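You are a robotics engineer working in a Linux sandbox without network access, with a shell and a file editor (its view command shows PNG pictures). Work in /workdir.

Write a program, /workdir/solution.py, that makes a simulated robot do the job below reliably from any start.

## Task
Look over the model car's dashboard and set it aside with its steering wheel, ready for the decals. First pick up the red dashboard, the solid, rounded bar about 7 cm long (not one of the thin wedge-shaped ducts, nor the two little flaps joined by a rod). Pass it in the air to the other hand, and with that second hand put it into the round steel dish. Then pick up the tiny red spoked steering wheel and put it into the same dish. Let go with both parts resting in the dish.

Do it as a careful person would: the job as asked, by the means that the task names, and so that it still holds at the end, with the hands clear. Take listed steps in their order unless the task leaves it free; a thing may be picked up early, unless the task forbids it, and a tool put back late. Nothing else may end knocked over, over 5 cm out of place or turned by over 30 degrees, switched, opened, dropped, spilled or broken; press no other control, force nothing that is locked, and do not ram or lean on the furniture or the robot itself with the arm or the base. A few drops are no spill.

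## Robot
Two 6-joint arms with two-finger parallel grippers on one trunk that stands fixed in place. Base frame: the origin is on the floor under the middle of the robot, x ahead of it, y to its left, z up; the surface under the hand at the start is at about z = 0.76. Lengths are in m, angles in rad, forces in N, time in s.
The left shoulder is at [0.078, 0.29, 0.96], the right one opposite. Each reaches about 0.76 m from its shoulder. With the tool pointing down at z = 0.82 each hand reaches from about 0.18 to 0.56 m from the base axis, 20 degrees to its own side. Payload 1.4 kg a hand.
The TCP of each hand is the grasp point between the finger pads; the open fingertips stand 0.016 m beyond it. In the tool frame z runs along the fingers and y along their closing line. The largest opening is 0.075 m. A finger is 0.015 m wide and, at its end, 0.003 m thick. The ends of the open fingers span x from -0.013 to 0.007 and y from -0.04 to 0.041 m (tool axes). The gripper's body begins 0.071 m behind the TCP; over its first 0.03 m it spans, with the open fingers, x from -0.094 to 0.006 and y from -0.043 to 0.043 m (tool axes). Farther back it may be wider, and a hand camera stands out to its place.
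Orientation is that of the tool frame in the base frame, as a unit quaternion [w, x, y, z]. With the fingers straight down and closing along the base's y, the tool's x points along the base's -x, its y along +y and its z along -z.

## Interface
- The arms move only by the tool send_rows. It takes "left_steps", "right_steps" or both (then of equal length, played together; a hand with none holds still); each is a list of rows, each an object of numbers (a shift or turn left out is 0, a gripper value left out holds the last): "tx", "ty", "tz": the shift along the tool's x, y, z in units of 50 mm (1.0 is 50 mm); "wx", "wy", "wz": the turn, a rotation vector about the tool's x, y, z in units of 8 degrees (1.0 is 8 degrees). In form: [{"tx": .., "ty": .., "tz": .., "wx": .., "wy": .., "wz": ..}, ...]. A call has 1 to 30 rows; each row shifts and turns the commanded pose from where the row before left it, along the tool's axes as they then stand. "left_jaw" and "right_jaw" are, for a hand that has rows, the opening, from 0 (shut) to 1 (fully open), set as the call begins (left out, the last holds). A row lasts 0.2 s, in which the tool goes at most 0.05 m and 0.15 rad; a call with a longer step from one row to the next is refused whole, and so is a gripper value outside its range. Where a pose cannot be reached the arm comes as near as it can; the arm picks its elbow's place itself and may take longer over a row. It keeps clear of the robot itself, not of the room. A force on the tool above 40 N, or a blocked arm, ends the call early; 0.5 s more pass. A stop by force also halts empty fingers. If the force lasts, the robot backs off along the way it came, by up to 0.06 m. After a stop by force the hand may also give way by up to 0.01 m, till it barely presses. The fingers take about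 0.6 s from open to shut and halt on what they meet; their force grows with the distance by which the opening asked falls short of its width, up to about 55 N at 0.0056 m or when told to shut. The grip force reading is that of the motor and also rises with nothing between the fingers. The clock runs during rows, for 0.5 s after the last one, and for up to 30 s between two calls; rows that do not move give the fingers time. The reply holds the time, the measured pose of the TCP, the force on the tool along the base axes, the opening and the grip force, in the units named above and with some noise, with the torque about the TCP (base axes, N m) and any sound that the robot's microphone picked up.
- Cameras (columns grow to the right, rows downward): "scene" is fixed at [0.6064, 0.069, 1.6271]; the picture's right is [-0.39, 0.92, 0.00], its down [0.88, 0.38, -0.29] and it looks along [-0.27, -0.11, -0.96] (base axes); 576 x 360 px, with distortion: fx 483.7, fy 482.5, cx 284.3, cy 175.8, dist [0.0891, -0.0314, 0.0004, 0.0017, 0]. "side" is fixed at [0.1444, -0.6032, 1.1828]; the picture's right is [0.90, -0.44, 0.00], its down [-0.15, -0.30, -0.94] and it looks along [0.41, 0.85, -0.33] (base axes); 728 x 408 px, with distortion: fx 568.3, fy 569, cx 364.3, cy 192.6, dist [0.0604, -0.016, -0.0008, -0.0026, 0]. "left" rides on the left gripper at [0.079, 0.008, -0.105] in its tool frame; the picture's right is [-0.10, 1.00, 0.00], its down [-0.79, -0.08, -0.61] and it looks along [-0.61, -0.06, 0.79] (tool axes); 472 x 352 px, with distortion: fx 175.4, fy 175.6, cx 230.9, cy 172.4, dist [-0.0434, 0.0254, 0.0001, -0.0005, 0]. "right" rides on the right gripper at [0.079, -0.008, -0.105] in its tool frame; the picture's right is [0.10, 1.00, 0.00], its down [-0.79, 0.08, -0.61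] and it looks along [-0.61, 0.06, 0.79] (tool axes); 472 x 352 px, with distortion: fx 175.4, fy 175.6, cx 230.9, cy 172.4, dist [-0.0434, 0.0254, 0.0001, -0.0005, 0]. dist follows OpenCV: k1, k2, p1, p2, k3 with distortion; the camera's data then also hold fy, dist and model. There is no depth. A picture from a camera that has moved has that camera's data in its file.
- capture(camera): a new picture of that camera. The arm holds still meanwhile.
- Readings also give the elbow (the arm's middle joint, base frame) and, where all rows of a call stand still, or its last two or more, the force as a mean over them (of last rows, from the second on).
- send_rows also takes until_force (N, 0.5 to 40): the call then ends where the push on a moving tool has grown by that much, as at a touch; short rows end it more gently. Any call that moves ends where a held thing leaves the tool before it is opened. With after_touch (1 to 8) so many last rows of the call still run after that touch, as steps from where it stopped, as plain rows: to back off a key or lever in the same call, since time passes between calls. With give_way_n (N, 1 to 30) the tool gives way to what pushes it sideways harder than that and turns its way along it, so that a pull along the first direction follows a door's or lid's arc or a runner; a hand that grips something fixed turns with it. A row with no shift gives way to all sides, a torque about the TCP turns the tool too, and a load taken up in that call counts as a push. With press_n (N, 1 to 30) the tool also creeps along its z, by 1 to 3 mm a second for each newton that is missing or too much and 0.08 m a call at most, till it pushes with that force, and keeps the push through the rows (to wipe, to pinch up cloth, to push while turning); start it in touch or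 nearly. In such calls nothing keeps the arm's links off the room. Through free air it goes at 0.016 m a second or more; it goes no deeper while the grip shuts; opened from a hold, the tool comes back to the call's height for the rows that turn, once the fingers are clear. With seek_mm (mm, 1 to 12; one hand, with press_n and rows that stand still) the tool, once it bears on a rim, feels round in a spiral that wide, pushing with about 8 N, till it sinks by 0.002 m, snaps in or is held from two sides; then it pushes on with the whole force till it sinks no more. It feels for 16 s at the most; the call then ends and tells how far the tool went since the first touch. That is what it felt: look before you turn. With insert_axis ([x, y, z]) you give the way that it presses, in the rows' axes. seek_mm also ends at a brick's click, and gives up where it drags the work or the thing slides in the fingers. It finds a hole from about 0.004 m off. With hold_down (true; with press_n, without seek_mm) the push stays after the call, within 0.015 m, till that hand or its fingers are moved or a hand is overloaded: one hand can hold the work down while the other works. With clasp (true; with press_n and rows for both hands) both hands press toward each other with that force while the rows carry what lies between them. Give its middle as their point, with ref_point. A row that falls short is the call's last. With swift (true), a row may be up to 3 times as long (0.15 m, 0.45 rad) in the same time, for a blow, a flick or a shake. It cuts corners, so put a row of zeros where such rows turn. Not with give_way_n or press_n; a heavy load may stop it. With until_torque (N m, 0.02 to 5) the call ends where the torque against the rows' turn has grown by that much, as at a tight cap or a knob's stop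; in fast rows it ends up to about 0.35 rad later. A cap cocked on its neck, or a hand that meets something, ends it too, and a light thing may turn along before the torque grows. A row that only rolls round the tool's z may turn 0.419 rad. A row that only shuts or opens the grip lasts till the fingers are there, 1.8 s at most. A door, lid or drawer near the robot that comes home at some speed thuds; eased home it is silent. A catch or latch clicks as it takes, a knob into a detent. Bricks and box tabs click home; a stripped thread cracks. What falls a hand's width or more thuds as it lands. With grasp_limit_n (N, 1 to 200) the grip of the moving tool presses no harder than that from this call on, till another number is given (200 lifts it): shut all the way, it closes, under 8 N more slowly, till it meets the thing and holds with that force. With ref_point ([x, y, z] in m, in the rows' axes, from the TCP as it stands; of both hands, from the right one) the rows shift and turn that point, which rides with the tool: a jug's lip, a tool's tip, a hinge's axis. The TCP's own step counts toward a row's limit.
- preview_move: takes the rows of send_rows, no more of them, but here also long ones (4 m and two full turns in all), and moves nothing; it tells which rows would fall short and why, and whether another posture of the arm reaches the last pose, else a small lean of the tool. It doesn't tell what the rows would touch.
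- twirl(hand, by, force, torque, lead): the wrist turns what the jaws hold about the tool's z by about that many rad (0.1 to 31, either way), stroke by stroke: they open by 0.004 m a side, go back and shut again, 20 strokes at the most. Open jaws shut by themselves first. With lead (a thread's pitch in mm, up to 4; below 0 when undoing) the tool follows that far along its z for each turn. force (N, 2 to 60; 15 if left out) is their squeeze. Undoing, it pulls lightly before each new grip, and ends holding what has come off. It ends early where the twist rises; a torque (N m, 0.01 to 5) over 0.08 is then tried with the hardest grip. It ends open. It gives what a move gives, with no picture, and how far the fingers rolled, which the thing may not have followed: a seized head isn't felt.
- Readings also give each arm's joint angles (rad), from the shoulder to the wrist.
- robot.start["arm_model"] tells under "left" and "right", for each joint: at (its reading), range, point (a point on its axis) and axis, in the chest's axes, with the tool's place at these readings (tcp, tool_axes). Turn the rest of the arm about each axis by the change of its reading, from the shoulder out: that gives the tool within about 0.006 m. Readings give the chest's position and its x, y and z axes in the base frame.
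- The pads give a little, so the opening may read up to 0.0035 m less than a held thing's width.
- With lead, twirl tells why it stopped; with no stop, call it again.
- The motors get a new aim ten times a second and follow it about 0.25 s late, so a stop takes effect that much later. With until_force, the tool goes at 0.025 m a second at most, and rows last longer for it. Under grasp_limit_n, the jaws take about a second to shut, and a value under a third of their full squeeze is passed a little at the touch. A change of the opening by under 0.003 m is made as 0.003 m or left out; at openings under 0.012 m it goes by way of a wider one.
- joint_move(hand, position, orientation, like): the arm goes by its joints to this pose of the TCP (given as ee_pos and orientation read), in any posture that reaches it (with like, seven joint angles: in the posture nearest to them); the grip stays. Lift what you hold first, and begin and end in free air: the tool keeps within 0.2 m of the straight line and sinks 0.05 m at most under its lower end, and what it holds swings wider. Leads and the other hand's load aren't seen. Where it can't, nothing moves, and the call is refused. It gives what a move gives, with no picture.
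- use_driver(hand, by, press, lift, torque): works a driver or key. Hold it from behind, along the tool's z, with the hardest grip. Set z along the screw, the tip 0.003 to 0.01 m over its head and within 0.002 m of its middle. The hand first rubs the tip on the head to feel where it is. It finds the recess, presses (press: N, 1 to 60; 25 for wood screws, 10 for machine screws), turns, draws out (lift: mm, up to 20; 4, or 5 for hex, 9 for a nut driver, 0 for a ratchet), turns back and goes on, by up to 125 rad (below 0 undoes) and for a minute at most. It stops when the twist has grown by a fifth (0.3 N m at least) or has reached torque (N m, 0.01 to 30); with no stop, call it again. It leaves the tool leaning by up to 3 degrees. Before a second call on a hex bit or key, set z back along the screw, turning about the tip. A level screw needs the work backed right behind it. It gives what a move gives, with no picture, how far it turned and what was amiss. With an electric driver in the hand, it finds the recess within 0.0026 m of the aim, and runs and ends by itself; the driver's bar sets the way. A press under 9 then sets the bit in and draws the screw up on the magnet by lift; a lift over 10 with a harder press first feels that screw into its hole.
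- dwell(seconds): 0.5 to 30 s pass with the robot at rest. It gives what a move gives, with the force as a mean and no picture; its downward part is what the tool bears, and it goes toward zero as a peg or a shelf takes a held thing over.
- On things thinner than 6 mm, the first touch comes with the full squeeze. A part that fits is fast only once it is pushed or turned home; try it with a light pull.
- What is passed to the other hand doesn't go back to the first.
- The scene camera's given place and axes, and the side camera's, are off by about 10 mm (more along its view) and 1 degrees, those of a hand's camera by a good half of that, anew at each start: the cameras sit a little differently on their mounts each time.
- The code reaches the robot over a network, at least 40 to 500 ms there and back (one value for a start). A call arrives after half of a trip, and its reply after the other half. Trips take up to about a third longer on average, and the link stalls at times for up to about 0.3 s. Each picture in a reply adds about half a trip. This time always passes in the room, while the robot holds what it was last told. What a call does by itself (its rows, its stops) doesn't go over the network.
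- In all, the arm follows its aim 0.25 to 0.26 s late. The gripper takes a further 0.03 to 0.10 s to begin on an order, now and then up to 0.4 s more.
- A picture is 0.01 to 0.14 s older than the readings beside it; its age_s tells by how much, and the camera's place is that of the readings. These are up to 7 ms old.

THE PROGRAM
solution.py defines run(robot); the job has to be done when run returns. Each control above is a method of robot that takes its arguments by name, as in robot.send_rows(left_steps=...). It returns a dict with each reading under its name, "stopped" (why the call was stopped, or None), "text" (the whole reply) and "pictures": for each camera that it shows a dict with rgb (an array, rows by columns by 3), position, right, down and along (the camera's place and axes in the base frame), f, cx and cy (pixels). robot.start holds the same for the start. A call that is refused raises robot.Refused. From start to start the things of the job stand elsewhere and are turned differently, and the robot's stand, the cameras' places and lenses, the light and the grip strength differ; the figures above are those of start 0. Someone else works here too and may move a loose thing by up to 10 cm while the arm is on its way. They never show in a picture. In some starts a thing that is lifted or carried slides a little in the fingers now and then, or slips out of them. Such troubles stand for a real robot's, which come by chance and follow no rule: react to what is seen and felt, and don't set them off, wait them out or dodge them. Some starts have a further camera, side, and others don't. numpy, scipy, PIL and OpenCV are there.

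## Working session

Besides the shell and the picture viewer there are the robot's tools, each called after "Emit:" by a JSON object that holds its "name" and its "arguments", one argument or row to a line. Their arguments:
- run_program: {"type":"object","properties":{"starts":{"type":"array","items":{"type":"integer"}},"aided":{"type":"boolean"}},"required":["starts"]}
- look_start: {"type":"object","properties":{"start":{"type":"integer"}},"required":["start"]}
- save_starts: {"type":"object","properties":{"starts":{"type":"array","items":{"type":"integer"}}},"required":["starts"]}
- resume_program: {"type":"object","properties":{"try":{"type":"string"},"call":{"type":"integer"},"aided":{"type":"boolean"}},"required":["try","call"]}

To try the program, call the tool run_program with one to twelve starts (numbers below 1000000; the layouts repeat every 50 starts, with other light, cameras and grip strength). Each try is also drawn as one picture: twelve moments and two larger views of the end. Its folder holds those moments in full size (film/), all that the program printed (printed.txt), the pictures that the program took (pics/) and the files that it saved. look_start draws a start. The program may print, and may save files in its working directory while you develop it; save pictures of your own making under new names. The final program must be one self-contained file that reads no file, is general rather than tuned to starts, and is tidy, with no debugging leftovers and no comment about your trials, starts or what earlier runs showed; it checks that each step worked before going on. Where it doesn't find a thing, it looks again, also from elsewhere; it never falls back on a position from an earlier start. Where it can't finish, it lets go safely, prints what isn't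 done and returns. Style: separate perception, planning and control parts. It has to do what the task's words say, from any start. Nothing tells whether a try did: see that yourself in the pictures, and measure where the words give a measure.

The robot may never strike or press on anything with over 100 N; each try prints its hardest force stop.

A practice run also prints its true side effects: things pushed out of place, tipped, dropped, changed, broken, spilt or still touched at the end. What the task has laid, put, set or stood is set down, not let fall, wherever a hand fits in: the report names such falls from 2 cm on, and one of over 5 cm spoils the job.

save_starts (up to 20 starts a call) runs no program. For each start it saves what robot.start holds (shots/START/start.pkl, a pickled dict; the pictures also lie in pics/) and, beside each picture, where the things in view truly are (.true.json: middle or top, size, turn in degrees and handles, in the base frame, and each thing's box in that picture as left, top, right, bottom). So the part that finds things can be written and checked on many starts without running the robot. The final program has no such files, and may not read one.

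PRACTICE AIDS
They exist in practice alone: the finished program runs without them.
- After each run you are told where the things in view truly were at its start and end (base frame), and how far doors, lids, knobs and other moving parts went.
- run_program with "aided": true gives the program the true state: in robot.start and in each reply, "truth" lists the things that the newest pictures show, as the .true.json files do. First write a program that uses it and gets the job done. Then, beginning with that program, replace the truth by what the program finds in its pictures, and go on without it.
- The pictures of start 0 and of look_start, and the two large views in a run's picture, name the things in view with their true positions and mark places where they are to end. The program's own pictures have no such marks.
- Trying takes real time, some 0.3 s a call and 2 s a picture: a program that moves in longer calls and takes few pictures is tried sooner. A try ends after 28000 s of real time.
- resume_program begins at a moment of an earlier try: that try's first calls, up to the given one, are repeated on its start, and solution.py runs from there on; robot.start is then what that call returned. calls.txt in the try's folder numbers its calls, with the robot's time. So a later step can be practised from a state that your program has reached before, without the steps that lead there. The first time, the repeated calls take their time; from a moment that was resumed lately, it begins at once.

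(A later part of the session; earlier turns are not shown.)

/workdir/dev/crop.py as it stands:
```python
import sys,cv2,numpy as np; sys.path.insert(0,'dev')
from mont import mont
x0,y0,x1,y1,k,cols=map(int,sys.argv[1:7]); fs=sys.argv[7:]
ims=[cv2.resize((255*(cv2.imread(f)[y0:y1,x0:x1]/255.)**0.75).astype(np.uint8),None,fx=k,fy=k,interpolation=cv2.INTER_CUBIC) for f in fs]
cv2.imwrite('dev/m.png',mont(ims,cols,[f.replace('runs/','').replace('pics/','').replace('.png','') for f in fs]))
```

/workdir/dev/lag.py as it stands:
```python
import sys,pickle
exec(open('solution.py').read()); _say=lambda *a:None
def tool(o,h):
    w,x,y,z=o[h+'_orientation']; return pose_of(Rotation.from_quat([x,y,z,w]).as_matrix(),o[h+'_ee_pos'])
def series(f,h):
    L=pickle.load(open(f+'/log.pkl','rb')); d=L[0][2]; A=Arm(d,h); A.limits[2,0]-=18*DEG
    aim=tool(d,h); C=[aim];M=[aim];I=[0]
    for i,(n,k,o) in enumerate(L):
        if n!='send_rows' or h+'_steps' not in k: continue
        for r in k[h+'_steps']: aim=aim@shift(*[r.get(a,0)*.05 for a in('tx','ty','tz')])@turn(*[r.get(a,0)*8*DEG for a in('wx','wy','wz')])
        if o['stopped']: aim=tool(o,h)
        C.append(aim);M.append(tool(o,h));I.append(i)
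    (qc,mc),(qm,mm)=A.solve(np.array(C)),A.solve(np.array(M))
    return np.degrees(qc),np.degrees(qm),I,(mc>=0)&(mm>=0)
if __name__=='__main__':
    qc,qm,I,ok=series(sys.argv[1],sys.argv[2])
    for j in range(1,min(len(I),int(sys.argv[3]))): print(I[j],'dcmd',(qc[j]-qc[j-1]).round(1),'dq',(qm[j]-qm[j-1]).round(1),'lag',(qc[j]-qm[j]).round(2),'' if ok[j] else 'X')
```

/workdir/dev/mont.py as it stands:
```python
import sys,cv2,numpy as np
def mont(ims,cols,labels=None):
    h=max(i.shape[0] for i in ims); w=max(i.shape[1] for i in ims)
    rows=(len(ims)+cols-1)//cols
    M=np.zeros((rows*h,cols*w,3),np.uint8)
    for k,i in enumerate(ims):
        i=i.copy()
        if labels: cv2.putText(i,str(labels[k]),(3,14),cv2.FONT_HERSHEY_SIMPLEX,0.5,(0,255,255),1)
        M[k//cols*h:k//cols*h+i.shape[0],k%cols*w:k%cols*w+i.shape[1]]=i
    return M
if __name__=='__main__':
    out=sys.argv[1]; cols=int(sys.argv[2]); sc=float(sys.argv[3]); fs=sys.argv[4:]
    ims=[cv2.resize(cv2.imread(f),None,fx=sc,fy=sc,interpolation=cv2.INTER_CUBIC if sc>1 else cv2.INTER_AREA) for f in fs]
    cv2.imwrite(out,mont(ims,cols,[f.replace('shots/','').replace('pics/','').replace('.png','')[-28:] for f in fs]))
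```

```bash
cd /workdir && cut -c1-170 runs/006_start0/trace.txt | sed -n '22,78p' | grep -v "^[0-9]* capture"; grep -h "measure_held\|locate_other" runs/006_start1/trace.txt | head -12; ls runs/006_start0/pics/*.png | xargs -n1 basename | tr '\n' ' '
```

```text
13 29.3 pick_up>travel l 30 [[470.8 100.1 839.7] ypr[164.  10. 180.]] F [-5.8, 2.9, 0.1] w 25.1 g 0.1  
14 31.3 pick_up>travel l 7 [[481.5  87.1 836.1] ypr[ 163.   10. -180.]] F [-5.8, 3.7, -0.2] w 25.1 g 0.1  
15 32.5 pick_up>set_opening l 1 [[481.5  85.9 835.8] ypr[ 163.   10. -180.]] F [0.0, 1.0, 1.4] w 74.7 g 0.0  
    find_dashboards (Part([481.3  81.8] 162 L65 mis1.0 True))
    clutter_around arr(74, 2)
    plan_dashboard_grasp Grasp([[479.   81.  776.8] ypr[162.  10. 180.]], 0.0353, Load([[ 0.4  0.  13. ] ypr[ 0. 10.  0.]], (0.0670, 0.0133, 0.0080)), 0.3609, [0.4808 0.0
17 35.6 pick_up>travel l 9 [[478.9  80.3 799.4] ypr[ 162.   10. -180.]] F [-1.1, 1.3, 1.1] w 74.7 g 0.2  
18 36.6 pick_up>set_opening l 1 [[478.8  80.3 799.3] ypr[ 162.   10. -180.]] F [-0.6, -0.8, 2.3] w 35.7 g 0.0  
    find_dashboards (Part([482.1  81.1] 162 L65 mis1.1 True), Part([586.5 130.3] 18 L70 mis8.8 False))
20 38.6 pick_up>creep l 5 [[479.4  80.6 795.5] ypr[ 162.   10. -180.]] F [0.7, -0.6, 1.5] w 35.7 g 0.0  
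21 40.2 pick_up>creep l 5 [[479.9  80.3 793.9] ypr[ 162.   10. -180.]] F [0.4, -0.8, 2.3] w 35.7 g 0.1  
22 41.9 pick_up>creep l 5 [[478.8  80.7 789.8] ypr[162.  10. 180.]] F [-0.2, 0.1, 1.1] w 35.7 g 0.0  
23 43.5 pick_up>creep l 5 [[478.9  80.5 786.9] ypr[162.  10. 180.]] F [-1.7, 0.1, 1.1] w 35.7 g 0.0  
24 45.2 pick_up>creep l 5 [[478.1  81.1 782.5] ypr[ 162.    9. -180.]] F [-2.8, 1.6, 0.7] w 35.7 g 0.1  
25 46.8 pick_up>creep l 5 [[478.2  80.9 779.1] ypr[162.   9. 180.]] F [-3.4, 2.6, 1.2] w 35.7 g 0.1  
26 48.5 pick_up>creep l 5 [[479.1  80.1 776.9] ypr[162.   9. 180.]] F [-5.4, 2.7, 1.0] w 35.7 g 0.1  
27 50.2 pick_up>creep l 5 [[479.1  79.9 776.8] ypr[162.   9. 180.]] F [-4.3, 2.5, 3.0] w 35.7 g 0.0  
28 51.9 pick_up>creep l 5 [[479.2  80.2 776.8] ypr[162.   9. 180.]] F [-2.7, 2.0, 2.5] w 35.7 g 0.0  
29 53.5 pick_up>creep l 5 [[479.1  80.1 777. ] ypr[162.   9. 180.]] F [2.3, -0.3, 2.4] w 35.7 g 0.1  
    find_dashboards (Part([482.2  81.5] 162 L63 mis1.9 True))
31 56.2 pick_up>grip>set_opening l 1 [[480.4  77.1 776.5] ypr[ 162.   10. -180.]] F [-4.8, 3.3, 2.3] w 13.0 g 16.7  
32 57.3 pick_up>grip>holds l 2 [[480.6  77.4 776.6] ypr[ 162.   10. -180.]] F [-2.5, 0.7, 0.4] w 12.7 g 16.5  
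33 59.7 pick_up>rise l 9 [[480.   79.7 812.4] ypr[ 162.    9. -180.]] F [7.1, -4.4, -0.5] w 12.7 g 16.7  
34 61.6 pick_up>rise l 6 [[482.3  77.1 818.7] ypr[ 162.   10. -180.]] F [4.9, -2.2, -1.2] w 12.7 g 16.7  
35 62.6 pick_up>holds l 2 [[482.2  77.1 818.6] ypr[ 162.   10. -180.]] F [5.2, -3.1, -2.0] w 12.7 g 16.7  
    plan_handover ([[414.4  48.2 844.1] ypr[ 147.    7. -135.]], 1.0000)
36 68.0 hand_over>travel l 23 [[415.7  48.5 844. ] ypr[ 147.    7. -135.]] F [1.1, -0.6, 0.2] w 12.7 g 16.7  
37 69.0 hand_over>set_opening r 1 [[ 251.2 -420.6  949.6] ypr[-180.    0. -180.]] F [-0.5, -0.2, -0.5] w 32.2 g 0.0  
38 75.7 hand_over r 30 [[341.9 -69.8 894.7] ypr[ -65.    7. -144.]] F [-0.2, 0.0, 1.9] w 32.2 g 0.0  
39 79.1 hand_over r 14 [[361.4  16.1 880.1] ypr[ -40.    0. -135.]] F [-0.6, -2.1, 1.0] w 32.2 g 0.1  
40 80.8 hand_over r 5 [[362.8  17.8 882. ] ypr[ -40.    0. -135.]] F [-1.4, -3.2, 1.7] w 32.2 g 0.1  
    locate_other_hand [[365.2  13.9 880.7] ypr[ -45.    2. -138.]]
    measure_held_bar ([[-0.7 -1.5 13.3] ypr[12. 11.  2.]], 0.0100)
43 85.0 hand_over r 13 [[366.4  46.5 859.8] ypr[ -44.   -9. -132.]] F [-0.4, -2.9, 1.2] w 32.2 g 0.0  
44 86.9 hand_over r 6 [[366.9  48.9 861.4] ypr[ -44.   -9. -132.]] F [-0.7, -2.6, 1.1] w 32.2 g 0.0  
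    locate_other_hand [[370.6  41.9 859. ] ypr[ -48.   -6. -133.]]
    measure_held_bar ([[-2.5 -0.9 13.6] ypr[10. 10.  2.]], 0.0076)
47 89.8 hand_over>creep r 6 [[368.8  48.8 859.2] ypr[ -44.   -9. -132.]] F [-2.1, -4.1, 1.4] w 32.2 g 0.1  
48 91.6 hand_over>creep r 6 [[370.7  51.3 859.1] ypr[ -45.   -9. -132.]] F [-1.3, -3.2, 1.6] w 32.2 g 0.2  
49 93.5 hand_over>creep r 6 [[371.7  52.  856.5] ypr[ -45.   -9. -132.]] F [-2.5, -2.5, 2.1] w 32.2 g 0.1  
50 95.3 hand_over>creep r 6 [[374.1  52.9 855. ] ypr[ -45.   -9. -132.]] F [-2.1, -3.0, 2.0] w 32.2 g 0.1  
51 97.2 hand_over>creep r 6 [[376.1  54.8 853.4] ypr[ -45.   -9. -132.]] F [-2.0, -2.7, 1.8] w 32.2 g 0.0  
52 99.1 hand_over>creep r 6 [[377.8  56.  850.5] ypr[ -45.   -9. -132.]] F [-2.1, -2.3, 1.9] w 32.2 g 0.0  
53 100.9 hand_over>creep r 6 [[378.9  56.6 848. ] ypr[ -45.   -9. -132.]] F [-2.6, -2.2, 1.3] w 32.2 g 0.2  
54 102.7 hand_over>creep r 6 [[381.1  59.7 847.3] ypr[ -45.   -9. -132.]] F [-2.1, -2.0, 1.0] w 32.2 g 0.1  
55 104.6 hand_over>creep r 6 [[382.2  59.  844.7] ypr[ -44.   -9. -132.]] F [-1.9, -3.2, 1.2] w 32.2 g 0.1  
56 106.4 hand_over>creep r 6 [[383.8  61.4 843.3] ypr[ -45.   -9. -132.]] F [-2.1, -2.1, 2.1] w 32.2 g 0.0  
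57 108.1 hand_over>creep r 5 [[384.6  60.9 841.1] ypr[ -45.   -9. -132.]] F [-2.2, -2.8, 0.6] w 32.2 g 0.1  
    locate_other_hand [[346.9 -15.3 882.6] ypr[ -50.   -4. -129.]]
    measure_held_bar ([[ 1.6 -3.9 11.7] ypr[ 3. 17.  1.]], 0.0191)
    locate_other_hand [[372.3  -2.6 856.2] ypr[ -49.   -4. -135.]]
    measure_held_bar ([[ 1.6 -4.8 12.8] ypr[ 6. 17.  2.]], 0.0190)
    locate_other_hand [[390.    7.1 833.5] ypr[ -49.   -9. -142.]]
    measure_held_bar None
    locate_other_hand [[343.5  21.3 878.8] ypr[ -51.   -5. -120.]]
    measure_held_bar ([[ 0.7 -3.5 11.5] ypr[ 1. 14.  0.]], 0.0191)
    locate_other_hand [[374.7  38.8 854. ] ypr[ -43.   -0. -123.]]
    measure_held_bar ([[ 2.2 -4.7 12. ] ypr[ 6. 14.  1.]], 0.0191)
    locate_other_hand [[393.5  58.8 832.7] ypr[ -44.   -6. -130.]]
    measure_held_bar None
000_left.png 000_right.png 000_scene.png 000_side.png 001_left.png 002_right.png 004_left.png 006_right.png 011_scene.png 014_scene.png 019_left.png 023_left.png 037_left.png 052_left.png 053_right.png 057_left.png 058_right.png 073_left.png 074_right.png 080_left.png 081_right.png 085_left.png 086_right.png 100_left.png 101_right.png 107_left.png 108_right.png 111_left.png 112_right.png 128_left.png 129_right.png 
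```

```bash
cd /workdir; ls runs/006_start1/pics/*.png | xargs -n1 basename | tr '\n' ' '; python dev/crop.py 170 85 300 205 4 4 runs/006_start0/pics/{057_left,058_right,073_left,074_right}.png $(ls runs/006_start1/pics/*{left,right}.png | sort | tail -4) $(ls runs/006_start4/pics/*{left,right}.png | sort | tail -4); cut -c1-170 runs/006_start1/trace.txt | sed -n '17,60p' | grep -v "^[0-9]* capture"
```

```text
000_left.png 000_right.png 000_scene.png 000_side.png 001_left.png 002_right.png 004_left.png 006_right.png 012_scene.png 015_scene.png 020_left.png 024_left.png 033_left.png 039_left.png 044_left.png 061_left.png 076_left.png 077_right.png 079_left.png 080_right.png 094_left.png 095_right.png 105_left.png 106_right.png 108_left.png 109_right.png 125_left.png 126_right.png 131_left.png 132_right.png 135_left.png 136_right.png 150_left.png 151_right.png     find_dashboards (Part([507.7  42. ] -54 L67 mis0.2 True))
    plan_dashboard_grasp Grasp([[509.8  41.4 777.1] ypr[126.  20. 180.]], 0.0367, Load([[ 5.9  0.  11.3] ypr[ 0. 20.  0.]], (0.0670, 0.0147, 0.0080)), 2.0000, [0.5117 0.0
    plan_release ([[584.6 -18.1 813. ] ypr[ -67.    4. -150.]], 4.9024)
    plan_dashboard_grasp Grasp([[508.2  37.6 781.6] ypr[125.   5. 164.]], 0.0367, Load([[ 4.9  0.  12.6] ypr[0. 5. 0.]], (0.0670, 0.0147, 0.0080)), 6.7132, [0.5117 0.0388
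    plan_release ([[581.1 -44.6 813.1] ypr[ 57.   4. 145.]], 5.2738)
    plan_dashboard_grasp Grasp([[509.8  41.4 777.1] ypr[126.  20. 180.]], 0.0367, Load([[ 5.9  0.  11.3] ypr[ 0. 20.  0.]], (0.0670, 0.0147, 0.0080)), 2.0000, [0.5117 0.0
14 31.6 pick_up>travel l 30 [[494.2  64.7 843.8] ypr[129.  19. 180.]] F [-5.2, 3.7, -0.5] w 25.3 g 0.0  
15 33.9 pick_up>travel l 8 [[509.2  42.3 837.6] ypr[ 126.   20. -180.]] F [-5.7, 4.2, 0.6] w 25.3 g 0.0  
16 35.2 pick_up>set_opening l 1 [[508.8  41.2 837.4] ypr[ 126.   20. -180.]] F [-5.0, 2.8, -0.3] w 75.0 g 0.1  
    find_dashboards (Part([510.5  32.9] -57 L70 mis0.6 True))
    clutter_around arr(907, 2)
    plan_dashboard_grasp Grasp([[512.8  32.3 777.1] ypr[123.  20. 180.]], 0.0361, Load([[ 5.9  0.  11.3] ypr[ 0. 20.  0.]], (0.0670, 0.0141, 0.0080)), 1.2108, [0.5146 0.0
18 38.5 pick_up>travel l 9 [[512.2  32.6 798.6] ypr[123.  20. 180.]] F [-5.2, 2.3, 1.2] w 75.0 g 0.0  
19 39.5 pick_up>set_opening l 1 [[512.2  32.1 798.7] ypr[123.  20. 180.]] F [-3.8, 1.5, 1.2] w 36.0 g 0.1  
    find_dashboards (Part([506.6  33.6] -56 L66 mis1.0 True))
21 41.8 pick_up>creep l 6 [[508.9  33.2 792.1] ypr[ 123.   20. -180.]] F [2.6, -1.6, 0.8] w 36.0 g 0.0  
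22 43.5 pick_up>creep l 5 [[509.4  32.5 790.6] ypr[ 123.   20. -180.]] F [2.4, -1.4, 1.1] w 36.0 g 0.1  
23 45.2 pick_up>creep l 5 [[508.2  33.1 787.1] ypr[ 123.   20. -180.]] F [2.2, -0.3, 0.1] w 36.0 g 0.1  
24 46.9 pick_up>creep l 5 [[509.6  32.2 786.9] ypr[ 123.   20. -180.]] F [-0.1, 0.8, 1.4] w 36.0 g 0.1  
25 48.7 pick_up>creep l 5 [[510.6  31.8 786.3] ypr[123.  20. 180.]] F [0.0, -0.7, 1.8] w 36.0 g 0.1  
26 50.4 pick_up>creep l 5 [[510.3  31.7 786.3] ypr[123.  20. 180.]] F [-3.1, 2.4, 0.3] w 36.0 g 0.1  
    find_dashboards ()
28 52.7 pick_up>rise l 6 [[508.9  32.7 788.7] ypr[ 123.   20. -180.]] F [-2.2, 1.7, -0.2] w 36.0 g 0.0  
29 55.4 pick_up>travel l 10 [[508.2  34.  831.7] ypr[ 123.   19. -180.]] F [-0.6, 0.6, -1.8] w 36.0 g 0.0  
30 57.3 pick_up>travel l 6 [[509.1  33.2 837. ] ypr[123.  20. 180.]] F [4.1, -1.5, -0.7] w 36.0 g 0.0  
31 58.6 pick_up>set_opening l 1 [[509.2  32.6 838.5] ypr[ 124.   20. -180.]] F [4.3, -1.5, -0.7] w 75.0 g 0.1  
    find_dashboards (Part([507.7  38. ] -57 L66 mis0.4 True))
    clutter_around arr(1033, 2)
    plan_dashboard_grasp Grasp([[509.9  37.4 786.3] ypr[123.  20. 180.]], 0.0358, Load([[ 5.9  0.  11.3] ypr[ 0. 20.  0.]], (0.0670, 0.0138, 0.0080)), 1.0140, [0.5117 0.0
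33 61.9 pick_up>travel l 9 [[510.6  34.6 815.3] ypr[123.  21. 180.]] F [-1.4, -0.1, 1.7] w 75.0 g 0.1  
34 63.9 pick_up>travel l 6 [[508.6  37.8 804.9] ypr[ 124.   20. -180.]] F [-1.4, 0.5, 0.0] w 75.0 g 0.0  
35 65.1 pick_up>set_opening l 1 [[508.5  37.6 804.9] ypr[ 124.   20. -180.]] F [-0.7, 0.5, 2.0] w 36.0 g 0.1  
    find_dashboards (Part([504.5  42.3] -56 L65 mis1.2 True))
37 67.4 pick_up>creep l 6 [[507.2  39.1 801.1] ypr[ 124.   19. -180.]] F [1.2, -1.3, 0.4] w 36.0 g 0.2  
38 69.3 pick_up>creep l 6 [[506.7  40.6 798.6] ypr[ 124.   19. -180.]] F [2.2, -1.9, 0.9] w 36.0 g 0.0  
39 71.1 pick_up>creep l 5 [[506.5  41.8 795.8] ypr[ 124.   19. -180.]] F [2.6, -0.6, 0.7] w 36.0 g 0.1  
40 72.8 pick_up>creep l 5 [[507.1  41.6 793.9] ypr[ 124.   20. -180.]] F [-1.0, -0.9, 0.8] w 36.0 g 0.0  
41 74.5 pick_up>creep l 5 [[506.7  42.6 790.5] ypr[ 124.   20. -180.]] F [2.3, -1.1, 1.0] w 36.0 g 0.0  
42 76.2 pick_up>creep l 5 [[507.5  41.9 789.9] ypr[124.  20. 180.]] F [-0.7, -0.5, 1.1] w 36.0 g 0.1  
```

View /workdir/dev/m.png

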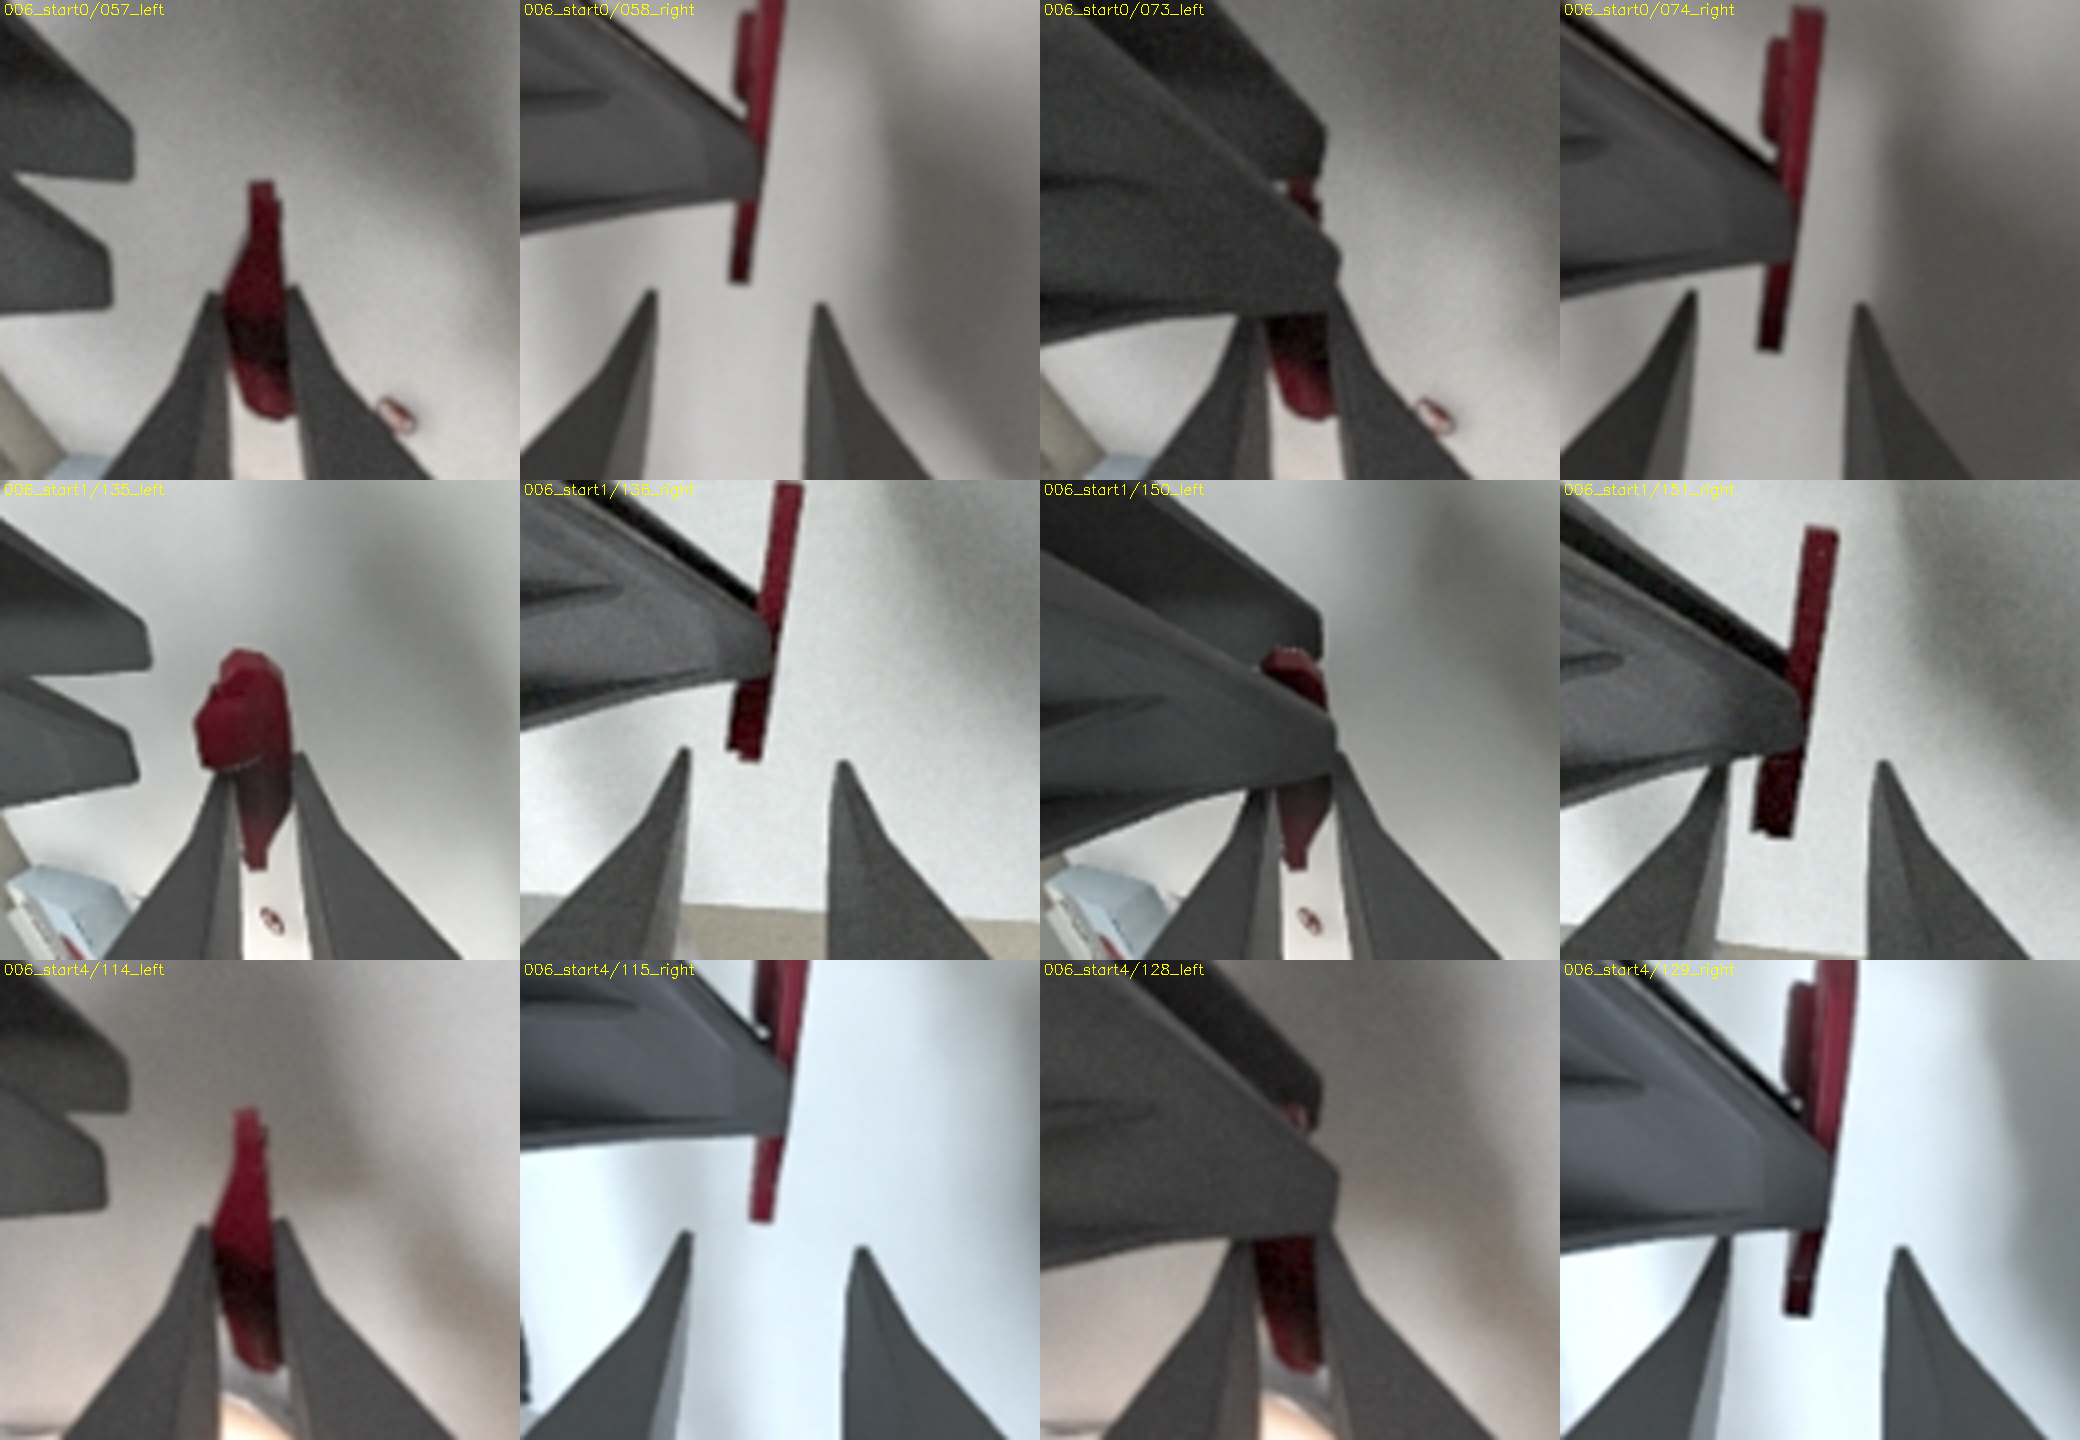

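```bash
cd /workdir; cut -c1-150 runs/006_start1/trace.txt | sed -n '61,76p' | grep -v "^[0-9]* capture"; python dev/lag.py runs/006_start1 left 42 | sed -n '5,60p'; python dev/mont.py dev/m.png 4 1 runs/006_start1/pics/{024,033,044,061}_left.png
```

```text
43 78.0 pick_up>creep l 5 [[507.6  41.7 787.3] ypr[ 124.   20. -180.]] F [-1.5, 0.7, 1.6] w 36.0 g 0.0  
44 79.7 pick_up>creep l 5 [[507.6  41.8 784.4] ypr[124.  20. 180.]] F [0.4, 0.0, 1.6] w 36.0 g 0.1  
45 81.4 pick_up>creep l 5 [[506.7  41.7 782.8] ypr[ 124.   20. -180.]] F [-1.7, 0.7, 2.1] w 36.0 g 0.2  
46 83.1 pick_up>creep l 5 [[506.8  41.9 782.6] ypr[ 124.   20. -180.]] F [-1.5, 1.0, 2.9] w 35.8 g 0.0  
47 84.8 pick_up>creep l 5 [[506.8  41.8 782.4] ypr[ 124.   20. -180.]] F [-1.7, 0.3, 3.9] w 35.8 g 0.1  
48 86.5 pick_up>creep l 5 [[506.8  41.9 782.7] ypr[ 124.   20. -180.]] F [-0.8, 0.5, 3.6] w 35.8 g 0.0  
    find_dashboards (Part([501.4  44.3] -52 L57 mis8.8 True))
50 89.4 pick_up>grip>set_opening l 1 [[508.3  41.  782.3] ypr[123.  20. 180.]] F [5.2, -2.3, 2.1] w 13.2 g 16.2  
51 90.5 pick_up>grip>holds l 2 [[508.7  41.9 782.1] ypr[123.  20. 180.]] F [1.0, -1.4, 2.7] w 13.2 g 15.9  
52 93.1 pick_up>rise l 9 [[508.2  43.  819.3] ypr[ 124.   20. -180.]] F [-2.3, 0.0, -2.0] w 13.0 g 16.0  
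53 94.4 pick_up>holds l 2 [[506.8  42.3 820.1] ypr[ 123.   20. -180.]] F [-6.9, 4.2, -1.5] w 13.0 g 16.1  
    plan_handover ([[418.    4.4 843.9] ypr[ 144.   14. -133.]], 1.0000)
54 99.3 hand_over>travel l 19 [[416.8   4.7 843.8] ypr[ 144.   14. -133.]] F [7.0, -2.8, 0.3] w 13.0 g 15.9  
55 101.1 hand_over>set_opening r 1 [[ 250.6 -420.5  948.6] ypr[-180.   -0.  180.]] F [-1.1, 0.5, -1.0] w 31.6 g 0.0  
56 107.8 hand_over r 30 [[340.7 -96.8 894.2] ypr[ -73.    6. -145.]] F [-0.3, -0.3, 1.1] w 31.6 g 0.1  
14 dcmd [ 55.8  49.1 -44.5 -21.4  -6.8   5.8] dq [ 55.3  48.5 -43.9 -22.3  -7.1   5.7] lag [ 0.29  0.9  -0.79  0.41 -0.16 -0.24] 
15 dcmd [ 1.2  6.  -9.3  2.5 -1.1 -1.9] dq [ 1.2  6.1 -9.6  2.8 -1.1 -1.8] lag [ 0.27  0.81 -0.51  0.05 -0.17 -0.29] 
16 dcmd [0. 0. 0. 0. 0. 0.] dq [ 0.1  0.2 -0.4  0.3  0.   0. ] lag [ 0.13  0.6  -0.15 -0.21 -0.19 -0.31] 
18 dcmd [ 0.6  4.7  0.3 -5.  -0.5 -1.9] dq [ 0.6  4.4  0.7 -5.  -0.5 -2. ] lag [ 0.12  0.91 -0.58 -0.18 -0.25 -0.13] 
19 dcmd [0. 0. 0. 0. 0. 0.] dq [-0.  -0.1  0.1 -0.2 -0.2  0. ] lag [ 0.15  0.98 -0.72  0.01 -0.02 -0.15] 
21 dcmd [ 0.1 -0.6  1.9 -1.1  0.   0.1] dq [ 0.1  0.2  1.1 -0.7  0.1  0. ] lag [ 0.1   0.18  0.07 -0.33 -0.12 -0.13] 
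22 dcmd [ 0.   0.3  0.2 -0.4  0.   0. ] dq [ 0.   0.1  0.3 -0.6 -0.1 -0.1] lag [ 0.11  0.42  0.04 -0.19  0.01 -0.  ] 
23 dcmd [-0.   0.1  0.5 -0.6 -0.  -0. ] dq [ 0.  -0.1  1.  -0.9  0.2  0.2] lag [ 0.04  0.64 -0.43  0.15 -0.15 -0.2 ] 
24 dcmd [-0.   0.4  0.  -0.4 -0.  -0. ] dq [-0.   0.2 -0.3 -0.1 -0.1 -0. ] lag [ 0.05  0.79 -0.1  -0.13 -0.03 -0.17] 
25 dcmd [-0.   0.2  0.3 -0.5 -0.  -0. ] dq [ 0.  -0.   0.2 -0.5  0.1 -0.1] lag [ 0.02  1.04 -0.07 -0.07 -0.16 -0.11] 
26 dcmd [-0.  -0.3 -0.2  0.4 -0.  -0. ] dq [-0.   0.1 -0.1  0.2 -0.1 -0. ] lag [ 0.03  0.65 -0.11  0.13 -0.04 -0.1 ] 
28 dcmd [-0.  -0.8 -0.5  0.9 -0.   0. ] dq [ 0.  -0.1 -0.4  1.   0.1  0. ] lag [ 0.02 -0.01 -0.24  0.04 -0.15 -0.12] 
29 dcmd [-0.1 -3.9 -4.9  8.  -0.   0.3] dq [-0.1 -2.7 -4.9  8.  -0.  -0. ] lag [ 0.06 -1.15 -0.23  0.12 -0.11  0.17] 
30 dcmd [ 0.  -0.5  0.   0.   0.   0.3] dq [ 0.  -0.5 -0.3  0.3  0.  -0.1] lag [ 0.07 -1.16  0.08 -0.16 -0.08  0.52] 
31 dcmd [0. 0. 0. 0. 0. 0.] dq [ 0.  -0.1 -0.2  0.1 -0.   0.4] lag [ 0.06 -1.07  0.25 -0.26 -0.04  0.08] 
33 dcmd [-0.5  2.2  5.  -6.1  0.  -0.6] dq [-0.2  0.3  4.9 -6.   0.  -0.3] lag [-0.21  0.82  0.32 -0.32 -0.05 -0.22] 
34 dcmd [-0.3  0.9  0.1 -0.2 -0.1 -0.3] dq [-0.2  1.   0.4 -0.3 -0.2 -0.2] lag [-0.21  0.75 -0.03 -0.2   0.02 -0.3 ] 
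35 dcmd [0. 0. 0. 0. 0. 0.] dq [ 0.1  0.1 -0.3  0.2  0.1  0. ] lag [-0.27  0.62  0.25 -0.45 -0.11 -0.33] 
37 dcmd [-0.2 -0.7  1.6 -1.  -0.1 -0.2] dq [-0.1  0.   0.8 -0.6 -0.   0.1] lag [-0.38 -0.07  1.01 -0.84 -0.17 -0.57] 
38 dcmd [-0.1 -0.1  0.5 -0.5 -0.  -0.1] dq [-0.1 -0.   0.6 -0.4 -0.  -0.1] lag [-0.39 -0.13  0.95 -0.88 -0.17 -0.56] 
39 dcmd [-0.1  0.2  0.3 -0.4 -0.  -0.1] dq [-0.1  0.   0.6 -0.6 -0.  -0.1] lag [-0.35  0.07  0.59 -0.6  -0.16 -0.52] 
40 dcmd [-0.   0.4  0.1 -0.3 -0.  -0. ] dq [-0.   0.1  0.4 -0.6  0.   0. ] lag [-0.34  0.35  0.39 -0.3  -0.17 -0.53] 
41 dcmd [ 0.   0.2  0.3 -0.5  0.   0. ] dq [-0.  -0.1  1.  -1.   0.1 -0. ] lag [-0.3   0.63 -0.23  0.19 -0.27 -0.49] 
42 dcmd [ 0.1  0.3  0.1 -0.5  0.   0.1] dq [ 0.   0.1  0.  -0.3  0.   0. ] lag [-0.27  0.87 -0.13  0.04 -0.27 -0.47] 
43 dcmd [ 0.   0.2  0.3 -0.5  0.  -0. ] dq [-0.   0.2  0.1 -0.4 -0.1 -0.1] lag [-0.25  0.84 -0.   -0.07 -0.14 -0.41] 
44 dcmd [ 0.   0.1  0.5 -0.6  0.   0. ] dq [ 0.   0.1  0.5 -0.7  0.1  0. ] lag [-0.25  0.84  0.02  0.05 -0.26 -0.4 ] 
45 dcmd [ 0.   0.1  0.5 -0.6  0.   0. ] dq [ 0.  -0.1  0.5 -0.4 -0.1  0. ] lag [-0.23  1.03 -0.   -0.13 -0.14 -0.4 ] 
46 dcmd [-0.   0.2  0.2 -0.5 -0.  -0. ] dq [-0.  0.  0. -0. -0. -0.] lag [-0.22  1.23  0.2  -0.56 -0.13 -0.38] 
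47 dcmd [ 0.   0.2  0.2 -0.4  0.   0. ] dq [ 0.  0. -0. -0.  0.  0.] lag [-0.23  1.39  0.42 -0.91 -0.14 -0.39] 
48 dcmd [ 0.  -0.4 -0.2  0.6 -0.   0. ] dq [-0. -0.  0.  0. -0. -0.] lag [-0.22  0.98  0.17 -0.34 -0.13 -0.38] 
50 dcmd [0. 0. 0. 0. 0. 0.] dq [ 0.1  0.1 -0.1 -0.3  0.2 -0.3] lag [-0.31  0.86  0.27  0.01 -0.34 -0.05] 
51 dcmd [0. 0. 0. 0. 0. 0.] dq [-0.1  0.   0.  -0.  -0.   0. ] lag [-0.2   0.85  0.23  0.04 -0.33 -0.1 ] 
52 dcmd [-0.  -4.3 -4.3  6.9 -0.   0. ] dq [-0.2 -2.6 -4.   7.  -0.3 -0. ] lag [-0.03 -0.85 -0.06 -0.04 -0.06 -0.09] 
53 dcmd [0. 0. 0. 0. 0. 0.] dq [ 0.2  0.1 -0.4  0.7  0.1  0. ] lag [-0.22 -0.94  0.36 -0.7  -0.21 -0.13] 
54 dcmd [ -4.2   3.2   1.2  12.2 -39.4  10.9] dq [ -4.1   2.    1.5  11.5 -39.1  10.7] lag [-0.29  0.25  0.01  0.   -0.47  0.03] 
76 dcmd [0. 0. 0. 0. 0. 0.] dq [-0.1  0.2 -0.2  0.2 -0.3  0. ] lag [-0.19  0.02  0.16 -0.18 -0.21  0.  ] 
77 dcmd [-1.9 -7.7  8.7 -1.2 11.8  0.1] dq [-1.  -7.1  8.  -2.9  9.2  0.7] lag [-1.1  -0.6   0.79  1.49  2.37 -0.59] 
```

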